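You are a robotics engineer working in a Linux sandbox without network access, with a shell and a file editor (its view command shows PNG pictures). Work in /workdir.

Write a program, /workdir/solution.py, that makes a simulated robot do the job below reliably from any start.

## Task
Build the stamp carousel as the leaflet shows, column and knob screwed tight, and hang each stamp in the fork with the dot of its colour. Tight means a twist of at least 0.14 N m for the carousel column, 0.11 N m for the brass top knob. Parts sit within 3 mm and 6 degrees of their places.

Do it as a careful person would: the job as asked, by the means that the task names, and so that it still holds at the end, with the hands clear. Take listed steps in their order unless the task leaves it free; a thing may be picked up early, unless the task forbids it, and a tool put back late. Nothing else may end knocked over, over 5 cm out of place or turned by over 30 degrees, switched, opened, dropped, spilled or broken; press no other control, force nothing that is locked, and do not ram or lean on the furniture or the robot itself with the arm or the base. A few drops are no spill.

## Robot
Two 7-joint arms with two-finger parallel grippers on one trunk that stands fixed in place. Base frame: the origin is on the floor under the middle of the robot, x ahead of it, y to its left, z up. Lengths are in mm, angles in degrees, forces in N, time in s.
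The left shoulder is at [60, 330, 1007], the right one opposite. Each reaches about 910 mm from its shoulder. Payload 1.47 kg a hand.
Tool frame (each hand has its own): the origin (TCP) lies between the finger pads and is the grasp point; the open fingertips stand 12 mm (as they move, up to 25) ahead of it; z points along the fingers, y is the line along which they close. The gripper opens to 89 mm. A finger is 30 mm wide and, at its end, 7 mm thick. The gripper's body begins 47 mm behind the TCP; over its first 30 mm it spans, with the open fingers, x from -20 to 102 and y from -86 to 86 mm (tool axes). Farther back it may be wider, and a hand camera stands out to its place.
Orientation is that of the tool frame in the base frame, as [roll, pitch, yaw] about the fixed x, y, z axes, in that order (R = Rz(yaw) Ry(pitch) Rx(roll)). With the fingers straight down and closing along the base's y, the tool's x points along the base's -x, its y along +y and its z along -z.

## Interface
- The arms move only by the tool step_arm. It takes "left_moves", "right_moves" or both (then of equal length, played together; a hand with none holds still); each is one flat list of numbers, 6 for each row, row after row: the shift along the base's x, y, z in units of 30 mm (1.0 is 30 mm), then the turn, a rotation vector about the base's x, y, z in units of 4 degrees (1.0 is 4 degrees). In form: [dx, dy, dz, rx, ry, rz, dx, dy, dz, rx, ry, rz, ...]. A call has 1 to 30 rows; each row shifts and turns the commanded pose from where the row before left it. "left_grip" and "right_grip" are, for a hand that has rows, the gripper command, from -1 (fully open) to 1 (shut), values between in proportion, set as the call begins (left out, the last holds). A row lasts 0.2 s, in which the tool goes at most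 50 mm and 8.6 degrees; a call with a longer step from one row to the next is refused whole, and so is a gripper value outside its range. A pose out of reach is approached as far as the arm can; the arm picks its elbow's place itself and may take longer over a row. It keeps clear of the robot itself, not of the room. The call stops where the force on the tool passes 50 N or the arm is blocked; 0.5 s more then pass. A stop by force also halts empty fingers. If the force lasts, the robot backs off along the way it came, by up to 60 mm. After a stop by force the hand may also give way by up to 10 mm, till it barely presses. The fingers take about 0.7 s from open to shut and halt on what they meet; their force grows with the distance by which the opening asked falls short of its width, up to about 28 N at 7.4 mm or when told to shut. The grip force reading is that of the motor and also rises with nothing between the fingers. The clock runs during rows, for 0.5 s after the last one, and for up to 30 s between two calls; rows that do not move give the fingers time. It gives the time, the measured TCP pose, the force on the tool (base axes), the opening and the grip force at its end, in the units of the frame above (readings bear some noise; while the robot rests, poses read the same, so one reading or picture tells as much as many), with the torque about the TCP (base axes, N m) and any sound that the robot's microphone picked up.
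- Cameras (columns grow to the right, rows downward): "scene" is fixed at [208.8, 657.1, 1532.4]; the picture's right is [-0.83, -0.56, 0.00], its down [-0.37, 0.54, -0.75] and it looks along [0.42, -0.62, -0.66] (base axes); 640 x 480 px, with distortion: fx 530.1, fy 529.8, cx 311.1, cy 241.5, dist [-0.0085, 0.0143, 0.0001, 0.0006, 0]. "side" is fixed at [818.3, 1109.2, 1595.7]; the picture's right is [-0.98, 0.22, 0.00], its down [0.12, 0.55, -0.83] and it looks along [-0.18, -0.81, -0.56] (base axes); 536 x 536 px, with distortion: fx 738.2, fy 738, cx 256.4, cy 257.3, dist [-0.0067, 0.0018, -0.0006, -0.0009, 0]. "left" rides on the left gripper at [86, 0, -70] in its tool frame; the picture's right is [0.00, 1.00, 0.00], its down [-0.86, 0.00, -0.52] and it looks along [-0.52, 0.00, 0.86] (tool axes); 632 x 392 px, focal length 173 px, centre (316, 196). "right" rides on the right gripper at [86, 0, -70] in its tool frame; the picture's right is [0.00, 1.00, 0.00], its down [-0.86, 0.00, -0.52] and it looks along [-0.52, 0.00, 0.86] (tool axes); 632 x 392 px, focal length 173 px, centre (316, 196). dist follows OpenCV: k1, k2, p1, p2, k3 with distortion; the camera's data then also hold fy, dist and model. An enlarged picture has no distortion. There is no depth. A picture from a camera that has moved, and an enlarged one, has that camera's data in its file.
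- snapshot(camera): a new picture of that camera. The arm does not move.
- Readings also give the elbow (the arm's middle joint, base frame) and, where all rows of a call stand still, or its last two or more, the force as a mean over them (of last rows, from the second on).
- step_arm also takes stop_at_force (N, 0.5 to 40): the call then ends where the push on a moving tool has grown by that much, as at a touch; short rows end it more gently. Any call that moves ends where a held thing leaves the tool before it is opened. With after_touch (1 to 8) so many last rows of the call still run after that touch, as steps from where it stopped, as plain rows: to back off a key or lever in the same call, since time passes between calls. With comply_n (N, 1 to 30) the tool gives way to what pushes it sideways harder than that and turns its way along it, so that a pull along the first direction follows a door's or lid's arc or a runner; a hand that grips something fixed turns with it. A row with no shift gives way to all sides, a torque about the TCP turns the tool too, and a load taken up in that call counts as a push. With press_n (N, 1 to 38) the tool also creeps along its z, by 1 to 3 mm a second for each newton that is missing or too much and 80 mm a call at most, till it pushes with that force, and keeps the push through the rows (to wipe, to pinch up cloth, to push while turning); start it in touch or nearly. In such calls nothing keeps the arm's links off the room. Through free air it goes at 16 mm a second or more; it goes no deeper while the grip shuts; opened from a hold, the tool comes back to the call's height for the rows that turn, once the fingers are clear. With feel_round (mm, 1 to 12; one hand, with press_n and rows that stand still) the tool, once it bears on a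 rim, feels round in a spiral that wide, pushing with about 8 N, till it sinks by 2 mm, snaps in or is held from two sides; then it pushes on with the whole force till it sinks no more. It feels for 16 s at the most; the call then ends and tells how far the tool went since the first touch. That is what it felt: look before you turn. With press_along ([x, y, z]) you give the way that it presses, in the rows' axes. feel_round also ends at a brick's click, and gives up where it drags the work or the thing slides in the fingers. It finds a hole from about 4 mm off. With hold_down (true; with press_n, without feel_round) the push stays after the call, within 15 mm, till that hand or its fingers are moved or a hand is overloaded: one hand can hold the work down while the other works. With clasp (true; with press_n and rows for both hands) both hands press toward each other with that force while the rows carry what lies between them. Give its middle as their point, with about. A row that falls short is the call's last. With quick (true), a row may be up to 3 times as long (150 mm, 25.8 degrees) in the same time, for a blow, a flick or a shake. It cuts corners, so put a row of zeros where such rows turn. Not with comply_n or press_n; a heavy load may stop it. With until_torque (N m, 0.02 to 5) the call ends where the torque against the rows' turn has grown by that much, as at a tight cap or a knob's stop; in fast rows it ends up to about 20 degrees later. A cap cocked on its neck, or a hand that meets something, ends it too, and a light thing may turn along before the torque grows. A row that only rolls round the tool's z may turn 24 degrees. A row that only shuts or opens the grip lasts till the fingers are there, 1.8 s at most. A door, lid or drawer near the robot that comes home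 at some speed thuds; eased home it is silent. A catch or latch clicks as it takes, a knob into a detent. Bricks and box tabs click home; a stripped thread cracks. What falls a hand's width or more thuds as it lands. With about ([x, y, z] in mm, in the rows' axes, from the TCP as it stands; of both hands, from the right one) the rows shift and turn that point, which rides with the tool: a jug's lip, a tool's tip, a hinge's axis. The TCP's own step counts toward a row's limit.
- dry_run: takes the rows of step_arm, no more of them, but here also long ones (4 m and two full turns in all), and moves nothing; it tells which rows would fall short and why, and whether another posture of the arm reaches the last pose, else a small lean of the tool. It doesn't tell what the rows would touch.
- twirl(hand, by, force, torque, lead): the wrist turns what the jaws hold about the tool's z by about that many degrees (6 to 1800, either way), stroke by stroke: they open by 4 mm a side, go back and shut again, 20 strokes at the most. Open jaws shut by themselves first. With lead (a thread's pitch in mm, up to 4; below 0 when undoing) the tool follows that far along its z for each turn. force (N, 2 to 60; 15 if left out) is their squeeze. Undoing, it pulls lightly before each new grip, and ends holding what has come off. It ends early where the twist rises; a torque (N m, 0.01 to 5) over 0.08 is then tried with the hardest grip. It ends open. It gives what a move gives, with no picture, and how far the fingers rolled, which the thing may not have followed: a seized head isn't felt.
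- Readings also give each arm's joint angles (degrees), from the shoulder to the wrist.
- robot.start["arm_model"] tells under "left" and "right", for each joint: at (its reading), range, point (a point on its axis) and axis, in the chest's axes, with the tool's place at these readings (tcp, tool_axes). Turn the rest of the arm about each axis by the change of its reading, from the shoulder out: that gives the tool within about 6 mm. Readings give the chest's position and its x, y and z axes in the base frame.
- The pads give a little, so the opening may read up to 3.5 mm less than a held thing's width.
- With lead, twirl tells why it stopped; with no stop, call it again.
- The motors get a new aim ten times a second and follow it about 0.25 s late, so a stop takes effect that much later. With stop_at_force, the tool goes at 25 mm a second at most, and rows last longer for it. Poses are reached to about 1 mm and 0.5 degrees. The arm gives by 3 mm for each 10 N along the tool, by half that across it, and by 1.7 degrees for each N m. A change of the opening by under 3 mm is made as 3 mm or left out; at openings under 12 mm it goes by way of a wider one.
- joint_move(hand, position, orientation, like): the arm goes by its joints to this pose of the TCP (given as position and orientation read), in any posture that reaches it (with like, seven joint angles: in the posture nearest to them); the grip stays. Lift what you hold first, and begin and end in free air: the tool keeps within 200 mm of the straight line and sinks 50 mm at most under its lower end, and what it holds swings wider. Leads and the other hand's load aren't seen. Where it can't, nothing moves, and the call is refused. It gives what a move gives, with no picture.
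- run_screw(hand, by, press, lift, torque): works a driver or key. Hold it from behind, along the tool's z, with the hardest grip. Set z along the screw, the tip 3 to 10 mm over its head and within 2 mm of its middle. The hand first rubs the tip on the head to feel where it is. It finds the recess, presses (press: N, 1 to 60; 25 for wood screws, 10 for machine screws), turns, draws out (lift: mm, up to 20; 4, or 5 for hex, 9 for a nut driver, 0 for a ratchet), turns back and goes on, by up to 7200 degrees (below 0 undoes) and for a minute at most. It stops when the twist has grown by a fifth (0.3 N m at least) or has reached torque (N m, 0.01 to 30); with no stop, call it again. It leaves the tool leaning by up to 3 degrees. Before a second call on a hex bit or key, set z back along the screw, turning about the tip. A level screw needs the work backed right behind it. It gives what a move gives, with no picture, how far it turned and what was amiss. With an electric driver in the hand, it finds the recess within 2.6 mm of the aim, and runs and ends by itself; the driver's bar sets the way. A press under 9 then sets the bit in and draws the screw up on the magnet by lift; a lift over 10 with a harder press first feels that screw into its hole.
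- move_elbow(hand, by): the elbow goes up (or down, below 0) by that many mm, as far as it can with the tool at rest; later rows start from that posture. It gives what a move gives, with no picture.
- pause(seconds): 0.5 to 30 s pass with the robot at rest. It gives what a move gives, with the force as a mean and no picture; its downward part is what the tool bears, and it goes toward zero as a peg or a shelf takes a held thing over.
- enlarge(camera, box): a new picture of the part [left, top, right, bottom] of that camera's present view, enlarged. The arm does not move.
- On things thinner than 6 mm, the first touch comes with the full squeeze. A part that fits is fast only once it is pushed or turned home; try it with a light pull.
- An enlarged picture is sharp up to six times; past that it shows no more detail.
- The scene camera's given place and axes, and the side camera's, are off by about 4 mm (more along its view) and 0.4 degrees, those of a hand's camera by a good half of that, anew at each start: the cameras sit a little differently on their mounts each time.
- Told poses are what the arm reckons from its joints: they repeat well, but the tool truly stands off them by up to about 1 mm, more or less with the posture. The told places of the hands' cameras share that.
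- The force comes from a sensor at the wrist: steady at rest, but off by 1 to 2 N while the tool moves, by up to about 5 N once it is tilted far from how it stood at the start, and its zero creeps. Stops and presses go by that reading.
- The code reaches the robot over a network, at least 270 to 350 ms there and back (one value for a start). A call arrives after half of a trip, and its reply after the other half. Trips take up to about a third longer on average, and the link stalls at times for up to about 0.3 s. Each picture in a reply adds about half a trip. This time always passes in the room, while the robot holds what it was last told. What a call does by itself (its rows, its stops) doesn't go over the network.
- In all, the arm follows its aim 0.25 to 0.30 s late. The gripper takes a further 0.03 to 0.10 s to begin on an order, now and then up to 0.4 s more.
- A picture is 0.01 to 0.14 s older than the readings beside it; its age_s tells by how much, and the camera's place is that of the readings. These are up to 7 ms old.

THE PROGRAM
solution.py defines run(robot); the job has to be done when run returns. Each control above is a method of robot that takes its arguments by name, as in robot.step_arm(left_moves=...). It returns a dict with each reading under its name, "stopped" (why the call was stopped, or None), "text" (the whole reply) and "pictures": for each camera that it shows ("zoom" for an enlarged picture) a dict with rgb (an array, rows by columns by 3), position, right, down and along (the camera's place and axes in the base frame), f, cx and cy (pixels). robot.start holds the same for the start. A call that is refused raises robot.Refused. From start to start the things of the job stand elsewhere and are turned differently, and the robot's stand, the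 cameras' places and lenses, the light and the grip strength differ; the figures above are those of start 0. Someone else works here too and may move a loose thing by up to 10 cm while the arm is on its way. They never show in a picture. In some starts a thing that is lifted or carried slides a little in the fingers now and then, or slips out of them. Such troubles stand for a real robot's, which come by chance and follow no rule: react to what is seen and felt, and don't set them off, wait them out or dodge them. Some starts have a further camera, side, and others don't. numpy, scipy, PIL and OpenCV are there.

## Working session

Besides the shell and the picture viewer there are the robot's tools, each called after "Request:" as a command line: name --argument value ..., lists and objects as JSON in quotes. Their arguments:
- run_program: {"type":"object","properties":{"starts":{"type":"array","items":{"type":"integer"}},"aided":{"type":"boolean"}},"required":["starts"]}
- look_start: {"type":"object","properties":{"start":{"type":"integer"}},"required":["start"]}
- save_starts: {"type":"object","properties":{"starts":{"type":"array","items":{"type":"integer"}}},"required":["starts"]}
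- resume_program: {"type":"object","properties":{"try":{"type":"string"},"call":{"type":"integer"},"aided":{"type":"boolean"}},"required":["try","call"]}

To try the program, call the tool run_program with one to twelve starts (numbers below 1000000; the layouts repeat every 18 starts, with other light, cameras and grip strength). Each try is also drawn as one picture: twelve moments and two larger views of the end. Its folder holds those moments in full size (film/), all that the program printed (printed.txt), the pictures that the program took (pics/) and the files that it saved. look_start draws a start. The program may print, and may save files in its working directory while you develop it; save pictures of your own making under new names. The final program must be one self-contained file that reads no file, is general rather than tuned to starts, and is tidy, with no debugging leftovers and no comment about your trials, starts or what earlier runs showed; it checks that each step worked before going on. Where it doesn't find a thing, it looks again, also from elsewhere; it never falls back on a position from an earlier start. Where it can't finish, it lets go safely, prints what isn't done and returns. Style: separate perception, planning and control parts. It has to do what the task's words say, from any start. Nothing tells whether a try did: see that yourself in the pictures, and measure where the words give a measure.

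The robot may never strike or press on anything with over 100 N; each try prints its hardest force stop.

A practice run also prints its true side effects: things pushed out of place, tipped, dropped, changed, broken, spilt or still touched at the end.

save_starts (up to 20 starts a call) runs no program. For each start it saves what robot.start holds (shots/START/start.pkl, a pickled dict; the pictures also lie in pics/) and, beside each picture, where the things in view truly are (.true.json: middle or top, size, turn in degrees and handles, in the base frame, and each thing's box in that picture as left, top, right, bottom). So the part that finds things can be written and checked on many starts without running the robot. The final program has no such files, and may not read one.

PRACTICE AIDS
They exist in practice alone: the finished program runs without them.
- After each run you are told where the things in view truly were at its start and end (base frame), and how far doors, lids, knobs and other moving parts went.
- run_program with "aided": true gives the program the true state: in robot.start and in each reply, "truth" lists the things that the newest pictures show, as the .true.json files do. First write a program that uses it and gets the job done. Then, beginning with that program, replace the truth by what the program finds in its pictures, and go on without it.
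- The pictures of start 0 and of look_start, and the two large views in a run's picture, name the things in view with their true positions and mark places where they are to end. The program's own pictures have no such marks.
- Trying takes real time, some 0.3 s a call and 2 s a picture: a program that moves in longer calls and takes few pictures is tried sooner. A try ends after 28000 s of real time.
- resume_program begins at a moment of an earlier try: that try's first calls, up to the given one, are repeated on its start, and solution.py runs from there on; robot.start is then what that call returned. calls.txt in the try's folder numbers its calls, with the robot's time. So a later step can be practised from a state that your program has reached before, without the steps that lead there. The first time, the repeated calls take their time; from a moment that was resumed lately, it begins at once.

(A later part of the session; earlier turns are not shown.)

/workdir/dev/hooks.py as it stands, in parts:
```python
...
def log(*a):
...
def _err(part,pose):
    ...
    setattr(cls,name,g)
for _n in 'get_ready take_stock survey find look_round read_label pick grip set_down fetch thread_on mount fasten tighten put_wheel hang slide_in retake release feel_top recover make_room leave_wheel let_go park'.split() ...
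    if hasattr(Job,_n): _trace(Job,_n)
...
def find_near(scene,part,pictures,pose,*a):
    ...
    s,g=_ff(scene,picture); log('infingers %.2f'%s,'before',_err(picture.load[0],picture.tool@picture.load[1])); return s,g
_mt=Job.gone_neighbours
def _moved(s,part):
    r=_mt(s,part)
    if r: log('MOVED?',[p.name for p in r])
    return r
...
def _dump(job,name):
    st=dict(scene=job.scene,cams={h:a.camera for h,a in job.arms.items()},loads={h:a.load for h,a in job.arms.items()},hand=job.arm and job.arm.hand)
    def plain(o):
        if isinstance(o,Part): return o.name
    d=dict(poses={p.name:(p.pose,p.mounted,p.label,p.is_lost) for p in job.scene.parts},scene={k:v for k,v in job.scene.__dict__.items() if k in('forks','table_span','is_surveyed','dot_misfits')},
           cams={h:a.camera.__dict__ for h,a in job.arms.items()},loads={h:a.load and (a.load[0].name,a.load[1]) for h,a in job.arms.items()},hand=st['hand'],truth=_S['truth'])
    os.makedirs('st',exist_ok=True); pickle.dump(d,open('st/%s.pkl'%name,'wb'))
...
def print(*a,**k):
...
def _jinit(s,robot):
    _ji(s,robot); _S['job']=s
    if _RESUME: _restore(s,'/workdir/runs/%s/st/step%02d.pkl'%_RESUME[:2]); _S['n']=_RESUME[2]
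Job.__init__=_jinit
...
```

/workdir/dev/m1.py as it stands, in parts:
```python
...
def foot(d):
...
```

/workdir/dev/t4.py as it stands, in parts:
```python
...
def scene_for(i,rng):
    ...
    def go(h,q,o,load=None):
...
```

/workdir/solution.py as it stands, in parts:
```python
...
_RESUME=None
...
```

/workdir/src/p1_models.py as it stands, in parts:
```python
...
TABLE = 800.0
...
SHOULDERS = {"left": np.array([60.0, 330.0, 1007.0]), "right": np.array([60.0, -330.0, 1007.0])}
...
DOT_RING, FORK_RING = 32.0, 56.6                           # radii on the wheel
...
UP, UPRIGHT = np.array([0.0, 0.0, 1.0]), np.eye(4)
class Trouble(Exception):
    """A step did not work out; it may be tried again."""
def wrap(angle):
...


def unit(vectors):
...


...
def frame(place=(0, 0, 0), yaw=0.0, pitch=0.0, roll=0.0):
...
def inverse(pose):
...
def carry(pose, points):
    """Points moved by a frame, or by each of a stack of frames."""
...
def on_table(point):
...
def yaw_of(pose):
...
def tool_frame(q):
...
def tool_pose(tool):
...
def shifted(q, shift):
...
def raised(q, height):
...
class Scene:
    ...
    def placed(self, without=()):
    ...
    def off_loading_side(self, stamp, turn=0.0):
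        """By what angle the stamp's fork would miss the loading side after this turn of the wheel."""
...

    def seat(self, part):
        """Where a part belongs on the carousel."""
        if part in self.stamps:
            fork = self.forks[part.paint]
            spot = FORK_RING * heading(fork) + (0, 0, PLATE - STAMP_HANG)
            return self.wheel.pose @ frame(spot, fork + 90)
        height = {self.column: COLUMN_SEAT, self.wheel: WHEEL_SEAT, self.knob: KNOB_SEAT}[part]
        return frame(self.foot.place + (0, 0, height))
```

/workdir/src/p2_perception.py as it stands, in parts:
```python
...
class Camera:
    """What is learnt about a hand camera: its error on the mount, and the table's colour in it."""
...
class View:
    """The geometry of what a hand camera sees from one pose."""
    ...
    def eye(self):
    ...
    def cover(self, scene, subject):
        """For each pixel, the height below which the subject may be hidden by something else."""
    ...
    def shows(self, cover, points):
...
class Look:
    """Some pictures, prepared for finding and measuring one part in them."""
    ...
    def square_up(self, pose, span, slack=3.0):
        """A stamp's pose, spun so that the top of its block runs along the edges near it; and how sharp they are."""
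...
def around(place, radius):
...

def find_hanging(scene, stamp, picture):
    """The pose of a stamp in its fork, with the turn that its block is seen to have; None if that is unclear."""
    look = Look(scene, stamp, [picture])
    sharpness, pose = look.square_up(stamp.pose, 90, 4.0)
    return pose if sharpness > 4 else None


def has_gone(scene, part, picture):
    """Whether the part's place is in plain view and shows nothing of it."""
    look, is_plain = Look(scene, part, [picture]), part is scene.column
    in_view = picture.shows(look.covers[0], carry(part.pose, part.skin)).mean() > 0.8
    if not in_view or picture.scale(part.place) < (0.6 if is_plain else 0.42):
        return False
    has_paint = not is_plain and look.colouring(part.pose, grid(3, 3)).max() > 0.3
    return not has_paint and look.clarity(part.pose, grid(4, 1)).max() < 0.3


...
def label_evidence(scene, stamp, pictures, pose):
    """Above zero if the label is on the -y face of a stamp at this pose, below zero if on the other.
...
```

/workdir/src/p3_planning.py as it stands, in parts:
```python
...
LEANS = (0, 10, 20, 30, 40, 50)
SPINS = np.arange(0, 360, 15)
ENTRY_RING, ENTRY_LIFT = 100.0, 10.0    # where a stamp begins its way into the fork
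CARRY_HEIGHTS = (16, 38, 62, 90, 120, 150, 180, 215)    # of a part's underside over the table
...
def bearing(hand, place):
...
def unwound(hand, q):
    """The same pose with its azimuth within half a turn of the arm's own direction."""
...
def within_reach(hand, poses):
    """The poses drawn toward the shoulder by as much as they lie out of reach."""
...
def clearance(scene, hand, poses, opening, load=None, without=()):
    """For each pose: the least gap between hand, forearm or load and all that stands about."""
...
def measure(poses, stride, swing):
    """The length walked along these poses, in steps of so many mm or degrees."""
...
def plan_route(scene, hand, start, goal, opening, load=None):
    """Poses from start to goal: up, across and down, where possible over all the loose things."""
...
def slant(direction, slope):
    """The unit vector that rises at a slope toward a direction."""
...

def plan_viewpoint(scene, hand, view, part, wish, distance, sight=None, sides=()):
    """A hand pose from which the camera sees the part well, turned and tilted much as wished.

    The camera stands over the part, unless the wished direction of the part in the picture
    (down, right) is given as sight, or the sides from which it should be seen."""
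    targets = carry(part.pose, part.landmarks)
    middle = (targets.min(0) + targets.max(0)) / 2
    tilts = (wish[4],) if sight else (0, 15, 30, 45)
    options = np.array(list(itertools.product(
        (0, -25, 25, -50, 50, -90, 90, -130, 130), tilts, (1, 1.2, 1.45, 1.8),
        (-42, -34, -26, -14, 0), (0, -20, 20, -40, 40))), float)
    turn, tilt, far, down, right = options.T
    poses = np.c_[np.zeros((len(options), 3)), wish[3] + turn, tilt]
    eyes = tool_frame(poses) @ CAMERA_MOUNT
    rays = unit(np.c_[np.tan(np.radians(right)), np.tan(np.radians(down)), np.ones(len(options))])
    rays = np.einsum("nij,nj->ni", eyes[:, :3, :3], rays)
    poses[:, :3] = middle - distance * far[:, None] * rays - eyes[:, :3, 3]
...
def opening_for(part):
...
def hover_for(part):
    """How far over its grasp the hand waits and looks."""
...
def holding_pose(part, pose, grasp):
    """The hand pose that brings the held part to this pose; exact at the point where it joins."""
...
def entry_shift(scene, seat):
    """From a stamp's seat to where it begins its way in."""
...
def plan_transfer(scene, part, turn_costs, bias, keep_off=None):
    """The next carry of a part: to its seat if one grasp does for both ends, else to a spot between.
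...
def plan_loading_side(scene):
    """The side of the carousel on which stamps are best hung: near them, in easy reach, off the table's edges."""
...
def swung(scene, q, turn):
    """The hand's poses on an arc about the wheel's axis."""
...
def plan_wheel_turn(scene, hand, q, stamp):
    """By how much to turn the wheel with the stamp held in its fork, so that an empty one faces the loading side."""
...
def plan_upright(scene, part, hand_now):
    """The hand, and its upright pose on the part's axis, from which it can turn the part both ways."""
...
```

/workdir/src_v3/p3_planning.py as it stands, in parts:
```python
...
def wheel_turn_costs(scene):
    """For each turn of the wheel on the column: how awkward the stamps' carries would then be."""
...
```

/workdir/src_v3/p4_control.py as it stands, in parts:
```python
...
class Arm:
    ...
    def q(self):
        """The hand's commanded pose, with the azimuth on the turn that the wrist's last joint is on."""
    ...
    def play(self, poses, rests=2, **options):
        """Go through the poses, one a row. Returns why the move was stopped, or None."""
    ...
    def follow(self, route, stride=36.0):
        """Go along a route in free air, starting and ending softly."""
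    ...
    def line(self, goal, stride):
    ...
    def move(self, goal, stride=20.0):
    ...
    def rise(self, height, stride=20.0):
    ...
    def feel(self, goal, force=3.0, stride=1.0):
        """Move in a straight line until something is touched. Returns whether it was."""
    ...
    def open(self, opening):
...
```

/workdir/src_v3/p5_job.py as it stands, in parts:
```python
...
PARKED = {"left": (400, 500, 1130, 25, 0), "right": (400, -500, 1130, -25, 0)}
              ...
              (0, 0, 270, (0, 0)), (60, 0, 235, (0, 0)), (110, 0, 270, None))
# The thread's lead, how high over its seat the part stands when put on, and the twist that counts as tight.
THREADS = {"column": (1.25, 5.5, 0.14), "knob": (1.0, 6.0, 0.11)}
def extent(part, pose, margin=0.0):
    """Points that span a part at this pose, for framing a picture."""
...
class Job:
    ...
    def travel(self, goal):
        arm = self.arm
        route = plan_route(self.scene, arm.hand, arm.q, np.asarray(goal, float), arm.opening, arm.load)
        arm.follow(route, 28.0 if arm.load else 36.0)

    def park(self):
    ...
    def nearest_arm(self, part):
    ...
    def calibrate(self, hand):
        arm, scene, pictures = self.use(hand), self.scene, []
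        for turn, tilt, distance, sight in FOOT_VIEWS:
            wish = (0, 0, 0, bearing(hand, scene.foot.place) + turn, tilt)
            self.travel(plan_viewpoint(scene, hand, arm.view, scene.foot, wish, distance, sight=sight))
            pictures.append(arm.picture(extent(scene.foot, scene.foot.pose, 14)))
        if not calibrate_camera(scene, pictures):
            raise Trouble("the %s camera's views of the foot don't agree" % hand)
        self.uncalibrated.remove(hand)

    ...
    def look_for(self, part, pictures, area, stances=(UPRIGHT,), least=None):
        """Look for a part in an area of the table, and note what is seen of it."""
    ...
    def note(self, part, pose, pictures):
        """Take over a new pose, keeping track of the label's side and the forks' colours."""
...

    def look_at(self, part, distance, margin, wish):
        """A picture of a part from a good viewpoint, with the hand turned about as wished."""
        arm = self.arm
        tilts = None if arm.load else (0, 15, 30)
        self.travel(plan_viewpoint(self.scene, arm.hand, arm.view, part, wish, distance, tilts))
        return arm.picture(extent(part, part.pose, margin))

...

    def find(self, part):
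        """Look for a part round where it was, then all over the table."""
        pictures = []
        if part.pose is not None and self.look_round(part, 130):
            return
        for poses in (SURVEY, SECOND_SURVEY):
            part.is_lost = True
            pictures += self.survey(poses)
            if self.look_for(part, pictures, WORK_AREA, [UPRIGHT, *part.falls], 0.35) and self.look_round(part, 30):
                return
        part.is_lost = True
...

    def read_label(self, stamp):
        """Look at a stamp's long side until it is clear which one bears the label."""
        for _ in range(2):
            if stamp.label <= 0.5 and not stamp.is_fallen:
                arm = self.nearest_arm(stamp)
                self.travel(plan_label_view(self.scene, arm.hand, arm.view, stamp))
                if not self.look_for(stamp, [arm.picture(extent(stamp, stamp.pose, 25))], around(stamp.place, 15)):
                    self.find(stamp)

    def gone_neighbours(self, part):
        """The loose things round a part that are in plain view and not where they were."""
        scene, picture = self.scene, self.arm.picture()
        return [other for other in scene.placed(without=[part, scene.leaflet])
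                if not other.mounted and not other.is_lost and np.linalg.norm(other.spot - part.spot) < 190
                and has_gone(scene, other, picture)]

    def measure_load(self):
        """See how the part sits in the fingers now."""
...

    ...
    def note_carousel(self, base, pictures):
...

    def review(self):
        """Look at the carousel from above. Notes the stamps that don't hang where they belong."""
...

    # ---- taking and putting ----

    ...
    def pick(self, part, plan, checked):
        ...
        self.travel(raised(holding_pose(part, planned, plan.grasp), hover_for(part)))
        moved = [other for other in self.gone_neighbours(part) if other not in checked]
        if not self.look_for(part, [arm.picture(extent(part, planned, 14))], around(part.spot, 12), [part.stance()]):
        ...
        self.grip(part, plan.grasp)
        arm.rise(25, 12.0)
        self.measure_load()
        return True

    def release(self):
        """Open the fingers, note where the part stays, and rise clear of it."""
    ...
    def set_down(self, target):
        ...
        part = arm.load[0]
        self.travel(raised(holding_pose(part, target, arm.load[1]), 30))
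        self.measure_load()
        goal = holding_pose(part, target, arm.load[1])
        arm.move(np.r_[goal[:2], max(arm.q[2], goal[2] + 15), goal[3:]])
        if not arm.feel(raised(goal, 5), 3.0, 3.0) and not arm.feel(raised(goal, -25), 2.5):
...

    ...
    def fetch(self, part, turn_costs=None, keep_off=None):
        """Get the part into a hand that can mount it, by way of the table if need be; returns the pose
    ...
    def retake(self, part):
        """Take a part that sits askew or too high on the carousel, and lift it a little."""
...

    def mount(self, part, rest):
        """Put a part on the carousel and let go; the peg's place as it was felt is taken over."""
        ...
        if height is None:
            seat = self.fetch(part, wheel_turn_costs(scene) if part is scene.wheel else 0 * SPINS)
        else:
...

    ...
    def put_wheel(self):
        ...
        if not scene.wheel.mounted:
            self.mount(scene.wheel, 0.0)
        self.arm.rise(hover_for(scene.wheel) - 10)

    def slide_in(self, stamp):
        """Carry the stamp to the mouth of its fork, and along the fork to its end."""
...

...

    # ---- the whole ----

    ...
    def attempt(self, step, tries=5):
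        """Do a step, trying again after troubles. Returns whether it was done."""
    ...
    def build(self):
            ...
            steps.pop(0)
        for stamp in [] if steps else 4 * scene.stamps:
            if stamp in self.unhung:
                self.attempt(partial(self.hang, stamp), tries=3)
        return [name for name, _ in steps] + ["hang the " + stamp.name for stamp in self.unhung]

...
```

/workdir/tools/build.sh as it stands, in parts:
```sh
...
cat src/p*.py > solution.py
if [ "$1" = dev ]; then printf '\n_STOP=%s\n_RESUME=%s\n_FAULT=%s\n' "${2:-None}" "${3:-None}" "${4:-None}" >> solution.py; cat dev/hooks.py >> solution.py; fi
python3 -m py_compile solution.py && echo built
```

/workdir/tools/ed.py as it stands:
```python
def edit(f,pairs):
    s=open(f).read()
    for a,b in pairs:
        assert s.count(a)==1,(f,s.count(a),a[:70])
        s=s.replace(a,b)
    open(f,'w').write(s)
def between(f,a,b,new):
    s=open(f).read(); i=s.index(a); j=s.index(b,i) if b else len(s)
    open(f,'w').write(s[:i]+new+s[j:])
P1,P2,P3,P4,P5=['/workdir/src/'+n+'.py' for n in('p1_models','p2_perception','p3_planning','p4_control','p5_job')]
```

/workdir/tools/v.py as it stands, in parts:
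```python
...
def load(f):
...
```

```bash
cd /workdir; python3 - <<'E'
exec(open('/workdir/tools/ed.py').read())
edit(P3,[("def plan_viewpoint(scene, hand, view, part, wish, distance, sight=None, sides=()):","def plan_viewpoint(scene, hand, view, part, wish, distance, tilts, sight=None, sides=()):"),
("    tilts = (wish[4],) if sight else (0, 15, 30, 45)\n","")])
edit(P5,[
("""        route = plan_route(self.scene, arm.hand, arm.q, np.asarray(goal, float), arm.opening, arm.load)
        arm.follow(route, 28.0 if arm.load else 36.0)
""","""        plan, stride = (plan_low_route, 18.0) if arm.load else (plan_route, 36.0)
        arm.follow(plan(self.scene, arm.hand, arm.q, np.asarray(goal, float), arm.opening, arm.load), stride)
"""),
("wish, distance, sight=sight))","wish, distance, (tilt,), sight))"),
])
between(P5,'    def look_at(','    def find(','''    def look_at(self, part, distance, margin, wish, sides=()):
        """A picture of a part from over it or from one of these sides, with the hand turned about as wished."""
        arm, tilts = self.arm, (0, 15, 30, 45) if sides else (0, 15, 30)
        self.travel(plan_viewpoint(self.scene, arm.hand, arm.view, part, wish, distance, tilts, sides=sides))
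        return arm.picture(extent(part, part.pose, margin))

    def look_twice(self, part, distance, margin, slope=None):
        """Two pictures of a part with the hand turned either way: from over it, or at a slope from two sides."""
        arm, pictures = self.nearest_arm(part), []
        arm.open(89)
        toward = bearing(arm.hand, part.place) + self.chance.uniform(-12, 12)
        for way in (-1, 1) if arm.q[3] < toward else (1, -1):
            sides = [slant(toward + 115 * way, slope)] if slope else ()
            pictures.append(self.look_at(part, distance, margin, (0, 0, 0, toward + 40 * way, 15), sides))
        return pictures

    def look_at_side(self, stamp, faces):
        """A picture of one of these long faces of a stamp's block: -1 for that with the label, 1 for the other."""
        arm, swing = self.nearest_arm(stamp), self.chance.uniform(-20, 20)
        sides = [slant(yaw_of(stamp.pose) + 90 * face + swing, 48) for face in faces]
        return self.look_at(stamp, 190, 20, (0, 0, 0, bearing(arm.hand, stamp.place), 20), sides)

    def look_round(self, part, radius):
        """Look for a part, standing or fallen, within a radius of where it is believed to be."""
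        part.is_lost = True
        pictures = self.look_twice(part, 200 + radius, radius + part.height / 2, 66)
        return self.look_for(part, pictures, around(part.spot, radius), [UPRIGHT, *part.falls])

''')
between(P5,'    def read_label(','    def measure_load(','''    def read_label(self, stamp):
        """Look at a stamp's long faces until it is clear which one bears the label."""
        for faces in ((-1, 1), (-1,), (1,)):
            if stamp.label <= 0.6 and not stamp.is_fallen:
                if not self.look_for(stamp, [self.look_at_side(stamp, faces)], around(stamp.place, 15)):
                    self.find(stamp)

    def gone_things(self, but):
        """The loose things that are in plain view and not where they were."""
        scene, picture = self.scene, self.arm.picture()
        return [part for part in scene.placed(without=[scene.leaflet, *but])
                if not part.mounted and not part.is_lost and has_gone(scene, part, picture)]

''')
between(P5,'    def review(','    # ---- taking and putting','''    def review(self, latest):
        """Look at the carousel from above, and at the latest stamp from the side too.
        Notes the stamps that don't hang as they should."""
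        scene = self.scene
        pictures = self.look_twice(scene.wheel, 190, 45)
        self.note_carousel(scene.wheel, pictures)
        for stamp in scene.stamps:
            if stamp.mounted or stamp.is_lost:
                seat = scene.seat(stamp)
                if stamp.mounted:
                    seat = frame(seat[:3, 3], yaw_of(stamp.pose))
                below = frame(on_table(seat[:3, 3])) if stamp.mounted else stamp.pose
                stamp.mounted, stamp.is_lost = True, True
                score, pose = find_near(scene, stamp, pictures, seat, 16)
                stamp.mounted, stamp.is_lost = score > 0.35, score <= 0.35
                stamp.pose = pose if stamp.mounted else below
        if latest.mounted:
            picture = self.look_at_side(latest, (-1 if scene.misturn(latest) < 90 else 1,))
            latest.pose = find_hanging(scene, latest, picture)
        self.unhung = [stamp for stamp in scene.stamps if not scene.hangs_right(stamp)]

''')
edit(P5,[("[other for other in self.gone_neighbours(part) if other not in checked]","self.gone_things(but=[part, *checked])"),
("        arm.rise(25, 12.0)\n","        arm.rise(CARRY_HEIGHTS[0], 10.0)\n"),
("self.travel(raised(holding_pose(part, target, arm.load[1]), 30))","self.travel(raised(holding_pose(part, target, arm.load[1]), CARRY_HEIGHTS[0]))"),
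("max(arm.q[2], goal[2] + 15), goal[3:]])","max(arm.q[2], goal[2] + 10), goal[3:]])"),
("wheel_turn_costs(scene) if part is scene.wheel else 0 * SPINS)","turn_costs)"),
("    def mount(self, part, rest):","    def mount(self, part, rest, turn_costs=0 * SPINS):"),
("""            self.mount(scene.wheel, 0.0)
""","""            scene.loading_side = plan_loading_side(scene)
            self.mount(scene.wheel, 0.0, np.abs((SPINS - scene.loading_side + 30) % 60 - 30) / 6)
"""),
("""        for stamp in [] if steps else 4 * scene.stamps:
            if stamp in self.unhung:
                self.attempt(partial(self.hang, stamp), tries=3)
""","""        rounds = dict.fromkeys(scene.stamps, 0)
        while not steps and any(rounds[stamp] < 4 for stamp in self.unhung):
            stamp = min(self.unhung, key=lambda stamp: (rounds[stamp], scene.off_loading_side(stamp)))
            rounds[stamp] += 1
            self.attempt(partial(self.hang, stamp), tries=3)
"""),
])
between(P5,'    def slide_in(','    # ---- the whole ----','''    def over_seat(self, stamp, height, outward):
        """The hand's pose with the held stamp so high over its seat, and so far out along its fork."""
        seat = self.scene.seat(stamp)
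        return shifted(holding_pose(stamp, seat, self.arm.load[1]), height * UP - outward * seat[:3, 1])

    def slide_in(self, stamp):
        """Carry the stamp to the mouth of its fork, and along the fork to near its end."""
        self.fetch(stamp, np.where(SPINS == 0, 0, np.inf))
        arm = self.arm
        self.travel(self.over_seat(stamp, ENTRY_LIFT, ENTRY_RING - FORK_RING))
        self.measure_load()
        arm.move(self.over_seat(stamp, ENTRY_LIFT, ENTRY_RING - FORK_RING))
        if arm.feel(self.over_seat(stamp, ENTRY_LIFT, FORK_SPARE), 2.5, 2.5):
            raise Trouble("the %s met something on its way into the fork" % stamp.name)

    def turn_wheel(self, stamp):
        """With the stamp as a crank, turn the wheel so that the next empty fork faces the loading side."""
        arm, scene, start = self.arm, self.scene, self.arm.q
        turn = plan_wheel_turn(scene, arm.hand, start, stamp)
        if turn:
            arm.play(swung(scene, start, turn)[1:], stop_at_force=4.0)
            self.note(scene.wheel, scene.wheel.pose @ frame(yaw=arm.q[3] - start[3]), [])

    def put_home(self, stamp):
        """Feel for the end of the fork, lower the stamp until the wheel bears its head, and let go."""
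        arm, outward = self.arm, -FORK_SPARE
        arm.follow(np.array([arm.q, unwound(arm.hand, self.over_seat(stamp, 6, FORK_SPARE))]), 4.0)
        if arm.feel(self.over_seat(stamp, 6, outward), 2.0, 0.6):
            outward = (self.over_seat(stamp, 6, 0) - arm.q)[:3] @ self.scene.seat(stamp)[:3, 1] + FORK_PLAY
            arm.play([self.over_seat(stamp, 6, outward)])
        if not arm.feel(self.over_seat(stamp, -6, outward), 2.0):
            raise Trouble("the wheel was not felt under the %s's head" % stamp.name)
        self.release()
        stamp.mounted = True

    def hang(self, stamp):
        """Hang a stamp in its fork, or put it right there."""
        if stamp.mounted or stamp.is_lost:
            self.review(stamp)
        if stamp not in self.unhung:
            return
        if stamp.mounted:
            self.retake(stamp)
        else:
            self.slide_in(stamp)
            self.turn_wheel(stamp)
        self.put_home(stamp)
        self.review(stamp)
        if stamp in self.unhung:
            raise Trouble("the %s does not hang right" % stamp.name)

''')
edit(P5,[("# The thread's lead,","FORK_SPARE, FORK_PLAY = 3.0, 1.2   # how far from its seat the fork's end is felt for, and how far the end is from it\n# The thread's lead,")])
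edit(P1,[("    def seat(self, part):",'''    def misturn(self, stamp):
        return abs(wrap(yaw_of(stamp.pose) - yaw_of(self.seat(stamp))))

    def hangs_right(self, stamp):
        return stamp.mounted and np.linalg.norm(stamp.place - self.seat(stamp)[:3, 3]) < 2.3 and self.misturn(stamp) < 3.8

    def seat(self, part):''')])
between(P2,'def find_hanging','def has_gone','''def find_hanging(scene, stamp, picture):
    """The pose of a stamp in its fork, turned as its block and its label are seen to be, if they show clearly."""
    sharpness, pose = Look(scene, stamp, [picture]).square_up(stamp.pose, 90, 4.0)
    if sharpness < 4:
        return stamp.pose
    return pose @ frame(yaw=180 * (label_evidence(scene, stamp, [picture], pose) < -0.6))


''')
s=open('dev/hooks.py').read()
s=s.replace("'get_ready take_stock","'turn_wheel put_home look_at_side get_ready take_stock").replace("Job.gone_neighbours","Job.gone_things").replace("def _moved(s,part):\n    r=_mt(s,part)","def _moved(s,but):\n    r=_mt(s,but)")
s=s.replace("('forks','table_span','is_surveyed','dot_misfits')","('forks','table_span','is_surveyed','dot_misfits','loading_side')")
s=s.replace("_mt=Job.gone","""_fh=find_hanging
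def find_hanging(scene,stamp,picture):
    p=_fh(scene,stamp,picture); log('hanging',stamp.name,'sharp %.1f'%Look(scene,stamp,[picture]).square_up(stamp.pose,90,4.0)[0],'lab %.2f'%label_evidence(scene,stamp,[picture],p),'misturn %.1f'%wrap(yaw_of(p)-yaw_of(scene.seat(stamp))),_err(stamp,p)); return p
_pl=plan_low_route
def plan_low_route(scene,hand,start,goal,opening,load):
    t=time.process_time(); r=_pl(scene,hand,start,goal,opening,load); b=carry(tool_frame(r)@load[1],load[0].corners)[...,2].min(1)-TABLE
    log('route %.1fs'%(time.process_time()-t),' '.join('(%d,%d,%d)'%(*r[k,:2],b[k]) for k in np.linspace(0,len(r)-1,8).astype(int))); return r
_mt=Job.gone""")
s=s.replace("_S['n']=_RESUME[2]","_S['n']=_RESUME[2]; s.scene.loading_side=s.scene.loading_side or (plan_loading_side(s.scene) if s.scene.wheel.pose is not None and s.scene.forks else 0); log('loading',s.scene.loading_side)")
open('dev/hooks.py','w').write(s)
E
cat dev/t4.py
```

```text
exec(open('dev/off.py').read())
import json
LEAF={}
for d in glob.glob('runs/010_*'): LEAF[int(d[-2:])%18]=pickle.load(open(d+'/T.pkl','rb'))
def scene_for(i,rng):
    T={}
    for f in glob.glob(f'shots/{i}/pics/*.true.json'):
        j=json.load(open(f)); 
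        for t in (j if isinstance(j,list) else j.get('things',j.get('truth'))): T[t['name']]=t
    T.update(LEAF.get(i,{})); S=Scene()
    for p in S.parts[1:]: t=T[tname(p)]; p.pose=frame([*t['centre'][:2],800],t['yaw']); p.label=1
    tl=T.get(tname(S.leaflet))
    if tl: S.leaflet.pose=frame(np.array(tl['centre'])-96.5*heading(tl['yaw']+90)-[0,0,129],tl['yaw']+90,30)
    else: S.leaflet.pose=frame([max([p.place[0]+p.radius+15 for p in S.parts[1:] if abs(p.place[1]-S.foot.place[1])<210]),S.foot.place[1],804],0,30)
    S.forks=dict(zip(COLOURS,rng.permutation(6)*60.)); pl=[p.place for p in S.parts[1:]]; S.table_span=(np.min(pl,0),np.max(pl,0)); S.is_surveyed=True
    return S
LAST=[]
if __name__=='__main__':
  for i in map(int,sys.argv[1:]):
    rng=np.random.default_rng(i); S=scene_for(i,rng); t0=time.time(); out='%d:'%i; Q={h:np.array(PARKED[h],float) for h in PARKED}; cur=[None]; worst=[99]
    def go(h,q,o,load=None):
        if cur[0] not in(None,h): c=cur[0]; cur[0]=None; go(c,np.array(PARKED[c],float),45)
        cur[0]=h; LAST[:]=[q,o,load and load[0].name,clearance(S,h,np.array([Q[h],q]),o,load)]; r=plan_route(S,h,Q[h],q,o,load); Q[h]=r[-1]; worst[0]=min(worst[0],clearance(S,h,r,o,load).min())
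    def do(p,tc,aside=False):
        global out
        out+=' '+p.name[:3]
        for _ in range(4):
            bias=np.zeros((2,5,24))+np.array([h!=cur[0] for h in SHOULDERS])[:,None,None]
            pl=plan_transfer(S,p,tc,bias,aside and S.foot); g=pl.grasp; h=pl.hand; out+='%s%s%d'%('' if pl.is_final else '*',h[0].upper(),round(tool_pose(inverse(g))[4]))
            q=holding_pose(p,p.pose,g); go(h,raised(q,hover_for(p)),opening_for(p)); Q[h]=raised(unwound(h,q),25); p.pose=None; q=holding_pose(p,pl.target,g)
            if pl.is_final:
                b=S.wheel if S.wheel.mounted else S.column if S.column.mounted else S.foot
            go(h,shifted(q,entry_shift(S,pl.target)) if pl.is_final and p in S.stamps else within_reach(h,[raised(q,57 if p is S.wheel else 38)])[0],p.width,(p,g))
            p.pose=pl.target; p.mounted=pl.is_final; Q[h]=within_reach(h,[raised(unwound(h,q),hover_for(p)-10)])[0]
            if pl.is_final or aside: return
    try:
        z=np.zeros(24); do(S.column,z); plan_upright(S,S.column,cur[0])
        for p in [S.knob,*S.stamps]:
            if np.linalg.norm(p.place-S.foot.place)<132: do(p,None,True)
        do(S.wheel,wheel_turn_costs(S)); do(S.knob,z); plan_upright(S,S.knob,cur[0])
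        for p in S.stamps: do(p,np.where(SPINS==0,0,np.inf))
    except Trouble as t:
        import traceback; out+=' TROUBLE '+str(t)+str([f.lineno for f in traceback.extract_tb(t.__traceback__)])+str(Q)+str(LAST)
    print(out,'gap %.0f %.0fs'%(worst[0],time.time()-t0),flush=True)
```

```bash
cd /workdir; cat > dev/t25.py <<'E'
__name__='x'
exec(open('dev/t4.py').read())
ims=[]
for i in map(int,sys.argv[1:]):
    rng=np.random.default_rng(i); S=scene_for(i,rng); t0=time.time(); out='%d:'%i; Q={h:np.array(PARKED[h],float) for h in PARKED}; cur=[None]; worst=[99]; slow=[0]
    im=np.full((400,640,3),255,np.uint8); PX=lambda p:(int(320-p[1]*0.7),int(400-(p[0]-330)*0.7))
    col=dict(red=(0,0,255),yellow=(0,200,220),green=(0,160,0),blue=(255,0,0),purple=(200,0,160),black=(0,0,0),brass=(0,120,180),steel=(150,150,150),any=(190,190,190))
    for p in S.parts[1:]: cv2.circle(im,PX(p.place),int(p.radius*.7),col[p.paint],1)
    cv2.line(im,PX(carry(S.leaflet.pose,(0,-210,0))),PX(carry(S.leaflet.pose,(0,210,0))),(0,0,0),2); cv2.rectangle(im,PX(S.table_span[0]),PX(S.table_span[1]),(220,220,220))
    def go(h,q,o,load=None):
        global out
        if cur[0] not in(None,h): c=cur[0]; cur[0]=None; go(c,np.array(PARKED[c],float),45)
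        cur[0]=h; t=time.time(); r=(plan_low_route if load else plan_route)(S,h,Q[h],q,o,load); Q[h]=r[-1]; worst[0]=min(worst[0],clearance(S,h,r,o,load).min())
        if load:
            slow[0]=max(slow[0],time.time()-t); c=carry(tool_frame(r)@load[1],load[0].corners); b=c[...,2].min(1)-800; L=measure(r,1,np.inf)
            out+='(%d|%d)'%(L[-1],(np.diff(L)*(b[1:]>45)).sum())
            for k in range(len(r)): cv2.circle(im,PX(c[k].mean(0)),int(1+b[k]/35),col[load[0].paint],-1 if b[k]<45 else 1)
    def do(p,tc,aside=False):
        global out
        out+=' '+p.name[:3]
        for _ in range(4):
            bias=np.zeros((2,len(LEANS),24))+np.array([h!=cur[0] for h in SHOULDERS])[:,None,None]
            pl=plan_transfer(S,p,tc,bias,aside and S.foot); g=pl.grasp; h=pl.hand; out+='%s%s%d'%('' if pl.is_final else '*',h[0].upper(),round(tool_pose(inverse(g))[4]))
            q=holding_pose(p,p.pose,g); go(h,raised(q,hover_for(p)),opening_for(p)); Q[h]=raised(unwound(h,q),16); p.pose=None; q=holding_pose(p,pl.target,g)
            go(h,shifted(q,entry_shift(S,pl.target)) if pl.is_final and p in S.stamps else within_reach(h,[raised(q,(57 if p is S.wheel else 38) if pl.is_final else 16)])[0],p.width,(p,g))
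            tg=pl.target
            if pl.is_final and p in S.stamps:
                t=plan_wheel_turn(S,h,raised(q,10),p); out+='t%d'%t; q=swung(S,q,t)[-1]; S.wheel.pose=S.wheel.pose@frame(yaw=t); tg=S.seat(p)
                for o in S.stamps:
                    if o.mounted: o.pose=S.seat(o)
            p.pose=tg; p.mounted=pl.is_final; Q[h]=within_reach(h,[raised(unwound(h,q),hover_for(p)-10)])[0]
            if pl.is_final and p in S.stamps:
                cam=Camera(); v=View(cam,tool_frame(Q[h]),89); sides=[slant(yaw_of(p.pose)-90,48)]
                qv=plan_viewpoint(S,h,v,p,(0,0,0,bearing(h,p.place),20),190,(0,15,30,45),sides=sides); v=View(cam,tool_frame(qv),89); d=v.eye[:3,3]-p.place-10*UP
                out+='v%d/%d'%(np.degrees(np.arccos(unit(d)@sides[0])),100*v.shows(v.cover(S,p),carry(p.pose,p.landmarks)).mean()); go(h,qv,89)
            if pl.is_final or aside: return
    try:
        z=np.zeros(24); do(S.column,z); plan_upright(S,S.column,cur[0])
        for p in [S.knob,*S.stamps]:
            if np.linalg.norm(p.place-S.foot.place)<132: do(p,None,True)
        S.loading_side=plan_loading_side(S); out+=' [%d]'%wrap(S.loading_side)
        do(S.wheel,np.abs((SPINS-S.loading_side+30)%60-30)/6); do(S.knob,z); plan_upright(S,S.knob,cur[0])
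        for _ in range(6): do(min([p for p in S.stamps if not p.mounted],key=S.off_loading_side),np.where(SPINS==0,0,np.inf))
    except Trouble as t:
        import traceback; out+=' TROUBLE '+str(t)+str([f.lineno for f in traceback.extract_tb(t.__traceback__)])
    print(out,'gap %.0f %.0fs max %.1f'%(worst[0],time.time()-t0,slow[0]),flush=True); cv2.putText(im,str(i),(5,20),0,.7,(0,0,0)); cv2.imwrite('view/r%d.png'%i,im)
E
(python3 dev/t25.py 0 1 2 3 4 5 6 7 8 > /tmp/a.txt 2>&1 &  python3 dev/t25.py 9 10 11 12 13 14 15 16 17 > /tmp/b.txt 2>&1; wait); cat /tmp/a.txt /tmp/b.txt
```

```text
0: colL0(253|50) [-105] wheL0(419|244) knoL0(419|256) pur*R0(340|0)R10(133|67)t-60v2/100 blaR20(345|69)t-60v2/100 yelR10(180|90)t-55v6/100 redR10(168|67)t-65v2/100 bluR10(178|68)t-60v2/100 greR10(293|60)t0v2/100 gap 6 4s max 0.3
1: colL0(214|49) kno*L0(323|0) [-90] wheL0(433|260) knoL0(296|258) purL0(188|75)t-60v7/100 yelL0(96|64)t-60v7/100 bluR0(345|69)t-60v7/100 greR0(265|60)t-45v1/100 blaR0(204|72)t-75v7/100 redR0(376|85)t0v2/100 gap 9 5s max 0.3
2: col*L20(295|0)R0(169|48) [-90] wheR0(308|248) kno*L0(187|0)R0(292|257) purR0(217|137)t-60v7/100 blaR10(274|77)t-55v4/100 greR0(117|85)t-65v7/100 redR0(242|75)t-40v6/100 bluR0(339|68)t-35v4/100 yelR10(176|75)t0v8/100 gap 9 5s max 0.2
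3: colL0(310|51) bla*R0(53|0) [-90] wheL0(362|241) knoL0(417|252) blaR0(103|64)t-60v1/100 bluR10(229|73)t-60v1/100 redR0(178|137)t-60v1/100 purR0(289|253)t-45v6/100 greR0(214|69)t-75v1/100 yelR0(192|67)t0v3/100 gap 8 4s max 0.3
4: colL0(368|60) [-75] wheL0(339|246) knoL0(288|254) bluR0(405|61)t-60v1/100 greR0(227|68)t-60v1/100 redR0(225|59)t-40v3/100 yelR0(155|59)t-80v1/100 blaR0(251|108)t-60v1/100 purR0(333|86)t0v4/100 gap 7 4s max 0.3
5: colL0(211|50) [-90] wheL0(333|264) kno*L20(696|114)L0(290|256) bluR0(326|94)t-60v4/100 yelR0(104|65)t-60v4/100 purR0(258|69)t-45v5/100 blaR0(295|67)t-75v4/100 redR0(128|64)t-60v4/100 greR0(264|84)t0v3/100 gap 9 6s max 0.4
6: col*L10(115|0)L0(158|50) kno*R0(316|136) [-90] wheL0(409|313) knoL0(590|253) redR0(126|66)t-60v1/100 yelR10(389|230)t-25v7/100 purR10(234|83)t-90v1/100 bluR0(242|61)t-65v1/100 greR0(155|80)t-60v1/100 blaR0(141|95)t0v4/100 gap 9 5s max 0.3
7: colL0(253|50) [-75] wheL0(388|259) knoL0(308|240) blaR0(251|86)t-60v1/100 bluL0(90|59)t-55v3/100 redR0(293|69)t-65v1/100 greR0(322|70)t-60v1/100 purR0(213|63)t-40v4/100 yelR0(245|71)t0v5/100 gap 8 4s max 0.3
8: colL0(201|50) blu*L0(242|0) [-60] wheL0(342|257) kno*L20(448|121)L0(324|247) blaR0(218|67)t-60v3/100 greR0(292|62)t-50v3/100 redR0(258|67)t-70v3/100 bluL0(222|68)t-60v2/100 purR0(169|65)t-50v3/100 yelR0(345|71)t0v2/100 gap 9 7s max 0.4
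9: colL0(361|51) blu*R0(77|0) [-45] wheR0(384|281) knoL0(540|296) bluR0(247|79)t60v8/100 redR0(203|68)t60v8/100 greR0(127|63)t60v8/100 blaR0(255|66)t60v8/100 purR0(206|62)t60v8/100 yelR0(206|60)t0v4/100 gap 8 5s max 0.3
10: colL0(313|50) [-75] wheL0(338|245) knoL0(365|243) blaR0(284|129)t-60v4/100 greR0(154|124)t-55v3/100 bluR0(114|81)t-45v5/100 redR0(251|69)t-80v4/100 yelR0(337|85)t-60v4/100 purR0(87|56)t0v3/100 gap 8 4s max 0.2
11: col*L20(131|0)L0(215|49) pur*R0(96|0) [-75] wheL0(356|273) knoL0(254|226) bluR0(240|72)t-60v7/100 blaR0(325|60)t-60v7/100 yelR0(354|69)t-60v7/100 purR0(119|87)t-60v7/100 redR0(161|68)t-60v7/100 greR0(186|84)t0v3/100 gap 5 7s max 0.2
12: colL0(461|51) blu*L10(160|0) [-45] wheL0(466|388) knoL0(414|268) greR0(229|111)t60v14/100 redR0(192|76)t60v14/100 blaR0(177|135)t40v8/100 bluR10(276|100)t80v14/100 purR0(94|65)t60v14/100 yelR0(323|221)t0v0/100 gap 10 5s max 0.3
13: colL0(201|50) [-90] wheL0(428|253) knoL0(426|251) purL0(138|59)t-60v8/100 yelL10(114|60)t-60v8/100 bluL0(206|66)t-60v8/100 bla*R30(719|0)L0(553|380)t-60v8/100 greR10(230|65)t-60v6/100 redR10(343|68)t0v8/100 gap 8 6s max 0.3
14: col*L10(102|0)L0(162|48) [-75] wheL10(431|267) kno*L20(318|0)R0(326|258) blaR0(162|72)t-50v3/100 yelR0(201|83)t-70v4/100 bluR0(285|69)t-60v4/100 purR0(97|62)t-50v3/100 greR0(225|66)t-60v3/100 redR0(140|71)t0v2/100 gap 9 8s max 0.3
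15: col*L10(293|0)L0(158|50) [-90] wheL0(344|250) knoL0(279|254) bluR0(136|69)t-40v4/100 blaR10(308|93)t-80v1/100 yelR0(128|66)t-40v4/100 redR10(278|61)t-80v1/100 gre*R10(627|0)R0(317|272)t-55v1/100 purR0(280|67)t0v3/100 gap 6 5s max 0.3
16: col*L10(285|0)R0(158|50) yel*L0(260|0) gre*L0(256|85) [-105] wheR10(382|270) knoR0(330|245) bluR0(190|61)t60v6/100 yelR10(482|172)t50v0/100 blaR0(242|100)t70v6/100 greR0(161|118)t60v6/100 redR0(289|66)t60v6/100 purR0(102|64)t0v6/100 gap 9 5s max 0.3
17: col*L10(226|0)L0(157|50) [-105] wheL0(394|257) kno*R20(468|277)L0(360|240) purR10(323|70)t-60v2/100 yelR10(116|60)t-60v2/100 redR10(245|68)t-60v2/100 bluR10(139|70)t-35v3/100 blaR10(176|67)t-75v8/100 greR10(204|63)t0v3/100 gap 8 6s max 0.3
```

```bash
cd /workdir; python3 - <<'E'
import cv2,numpy as np
I=[cv2.imread('view/r%d.png'%i) for i in (9,12,13,16,3,6)]
cv2.imwrite('view/k.png',np.vstack([np.hstack(I[k:k+2]) for k in (0,2,4)]))
E
```

```text
(no output)
```

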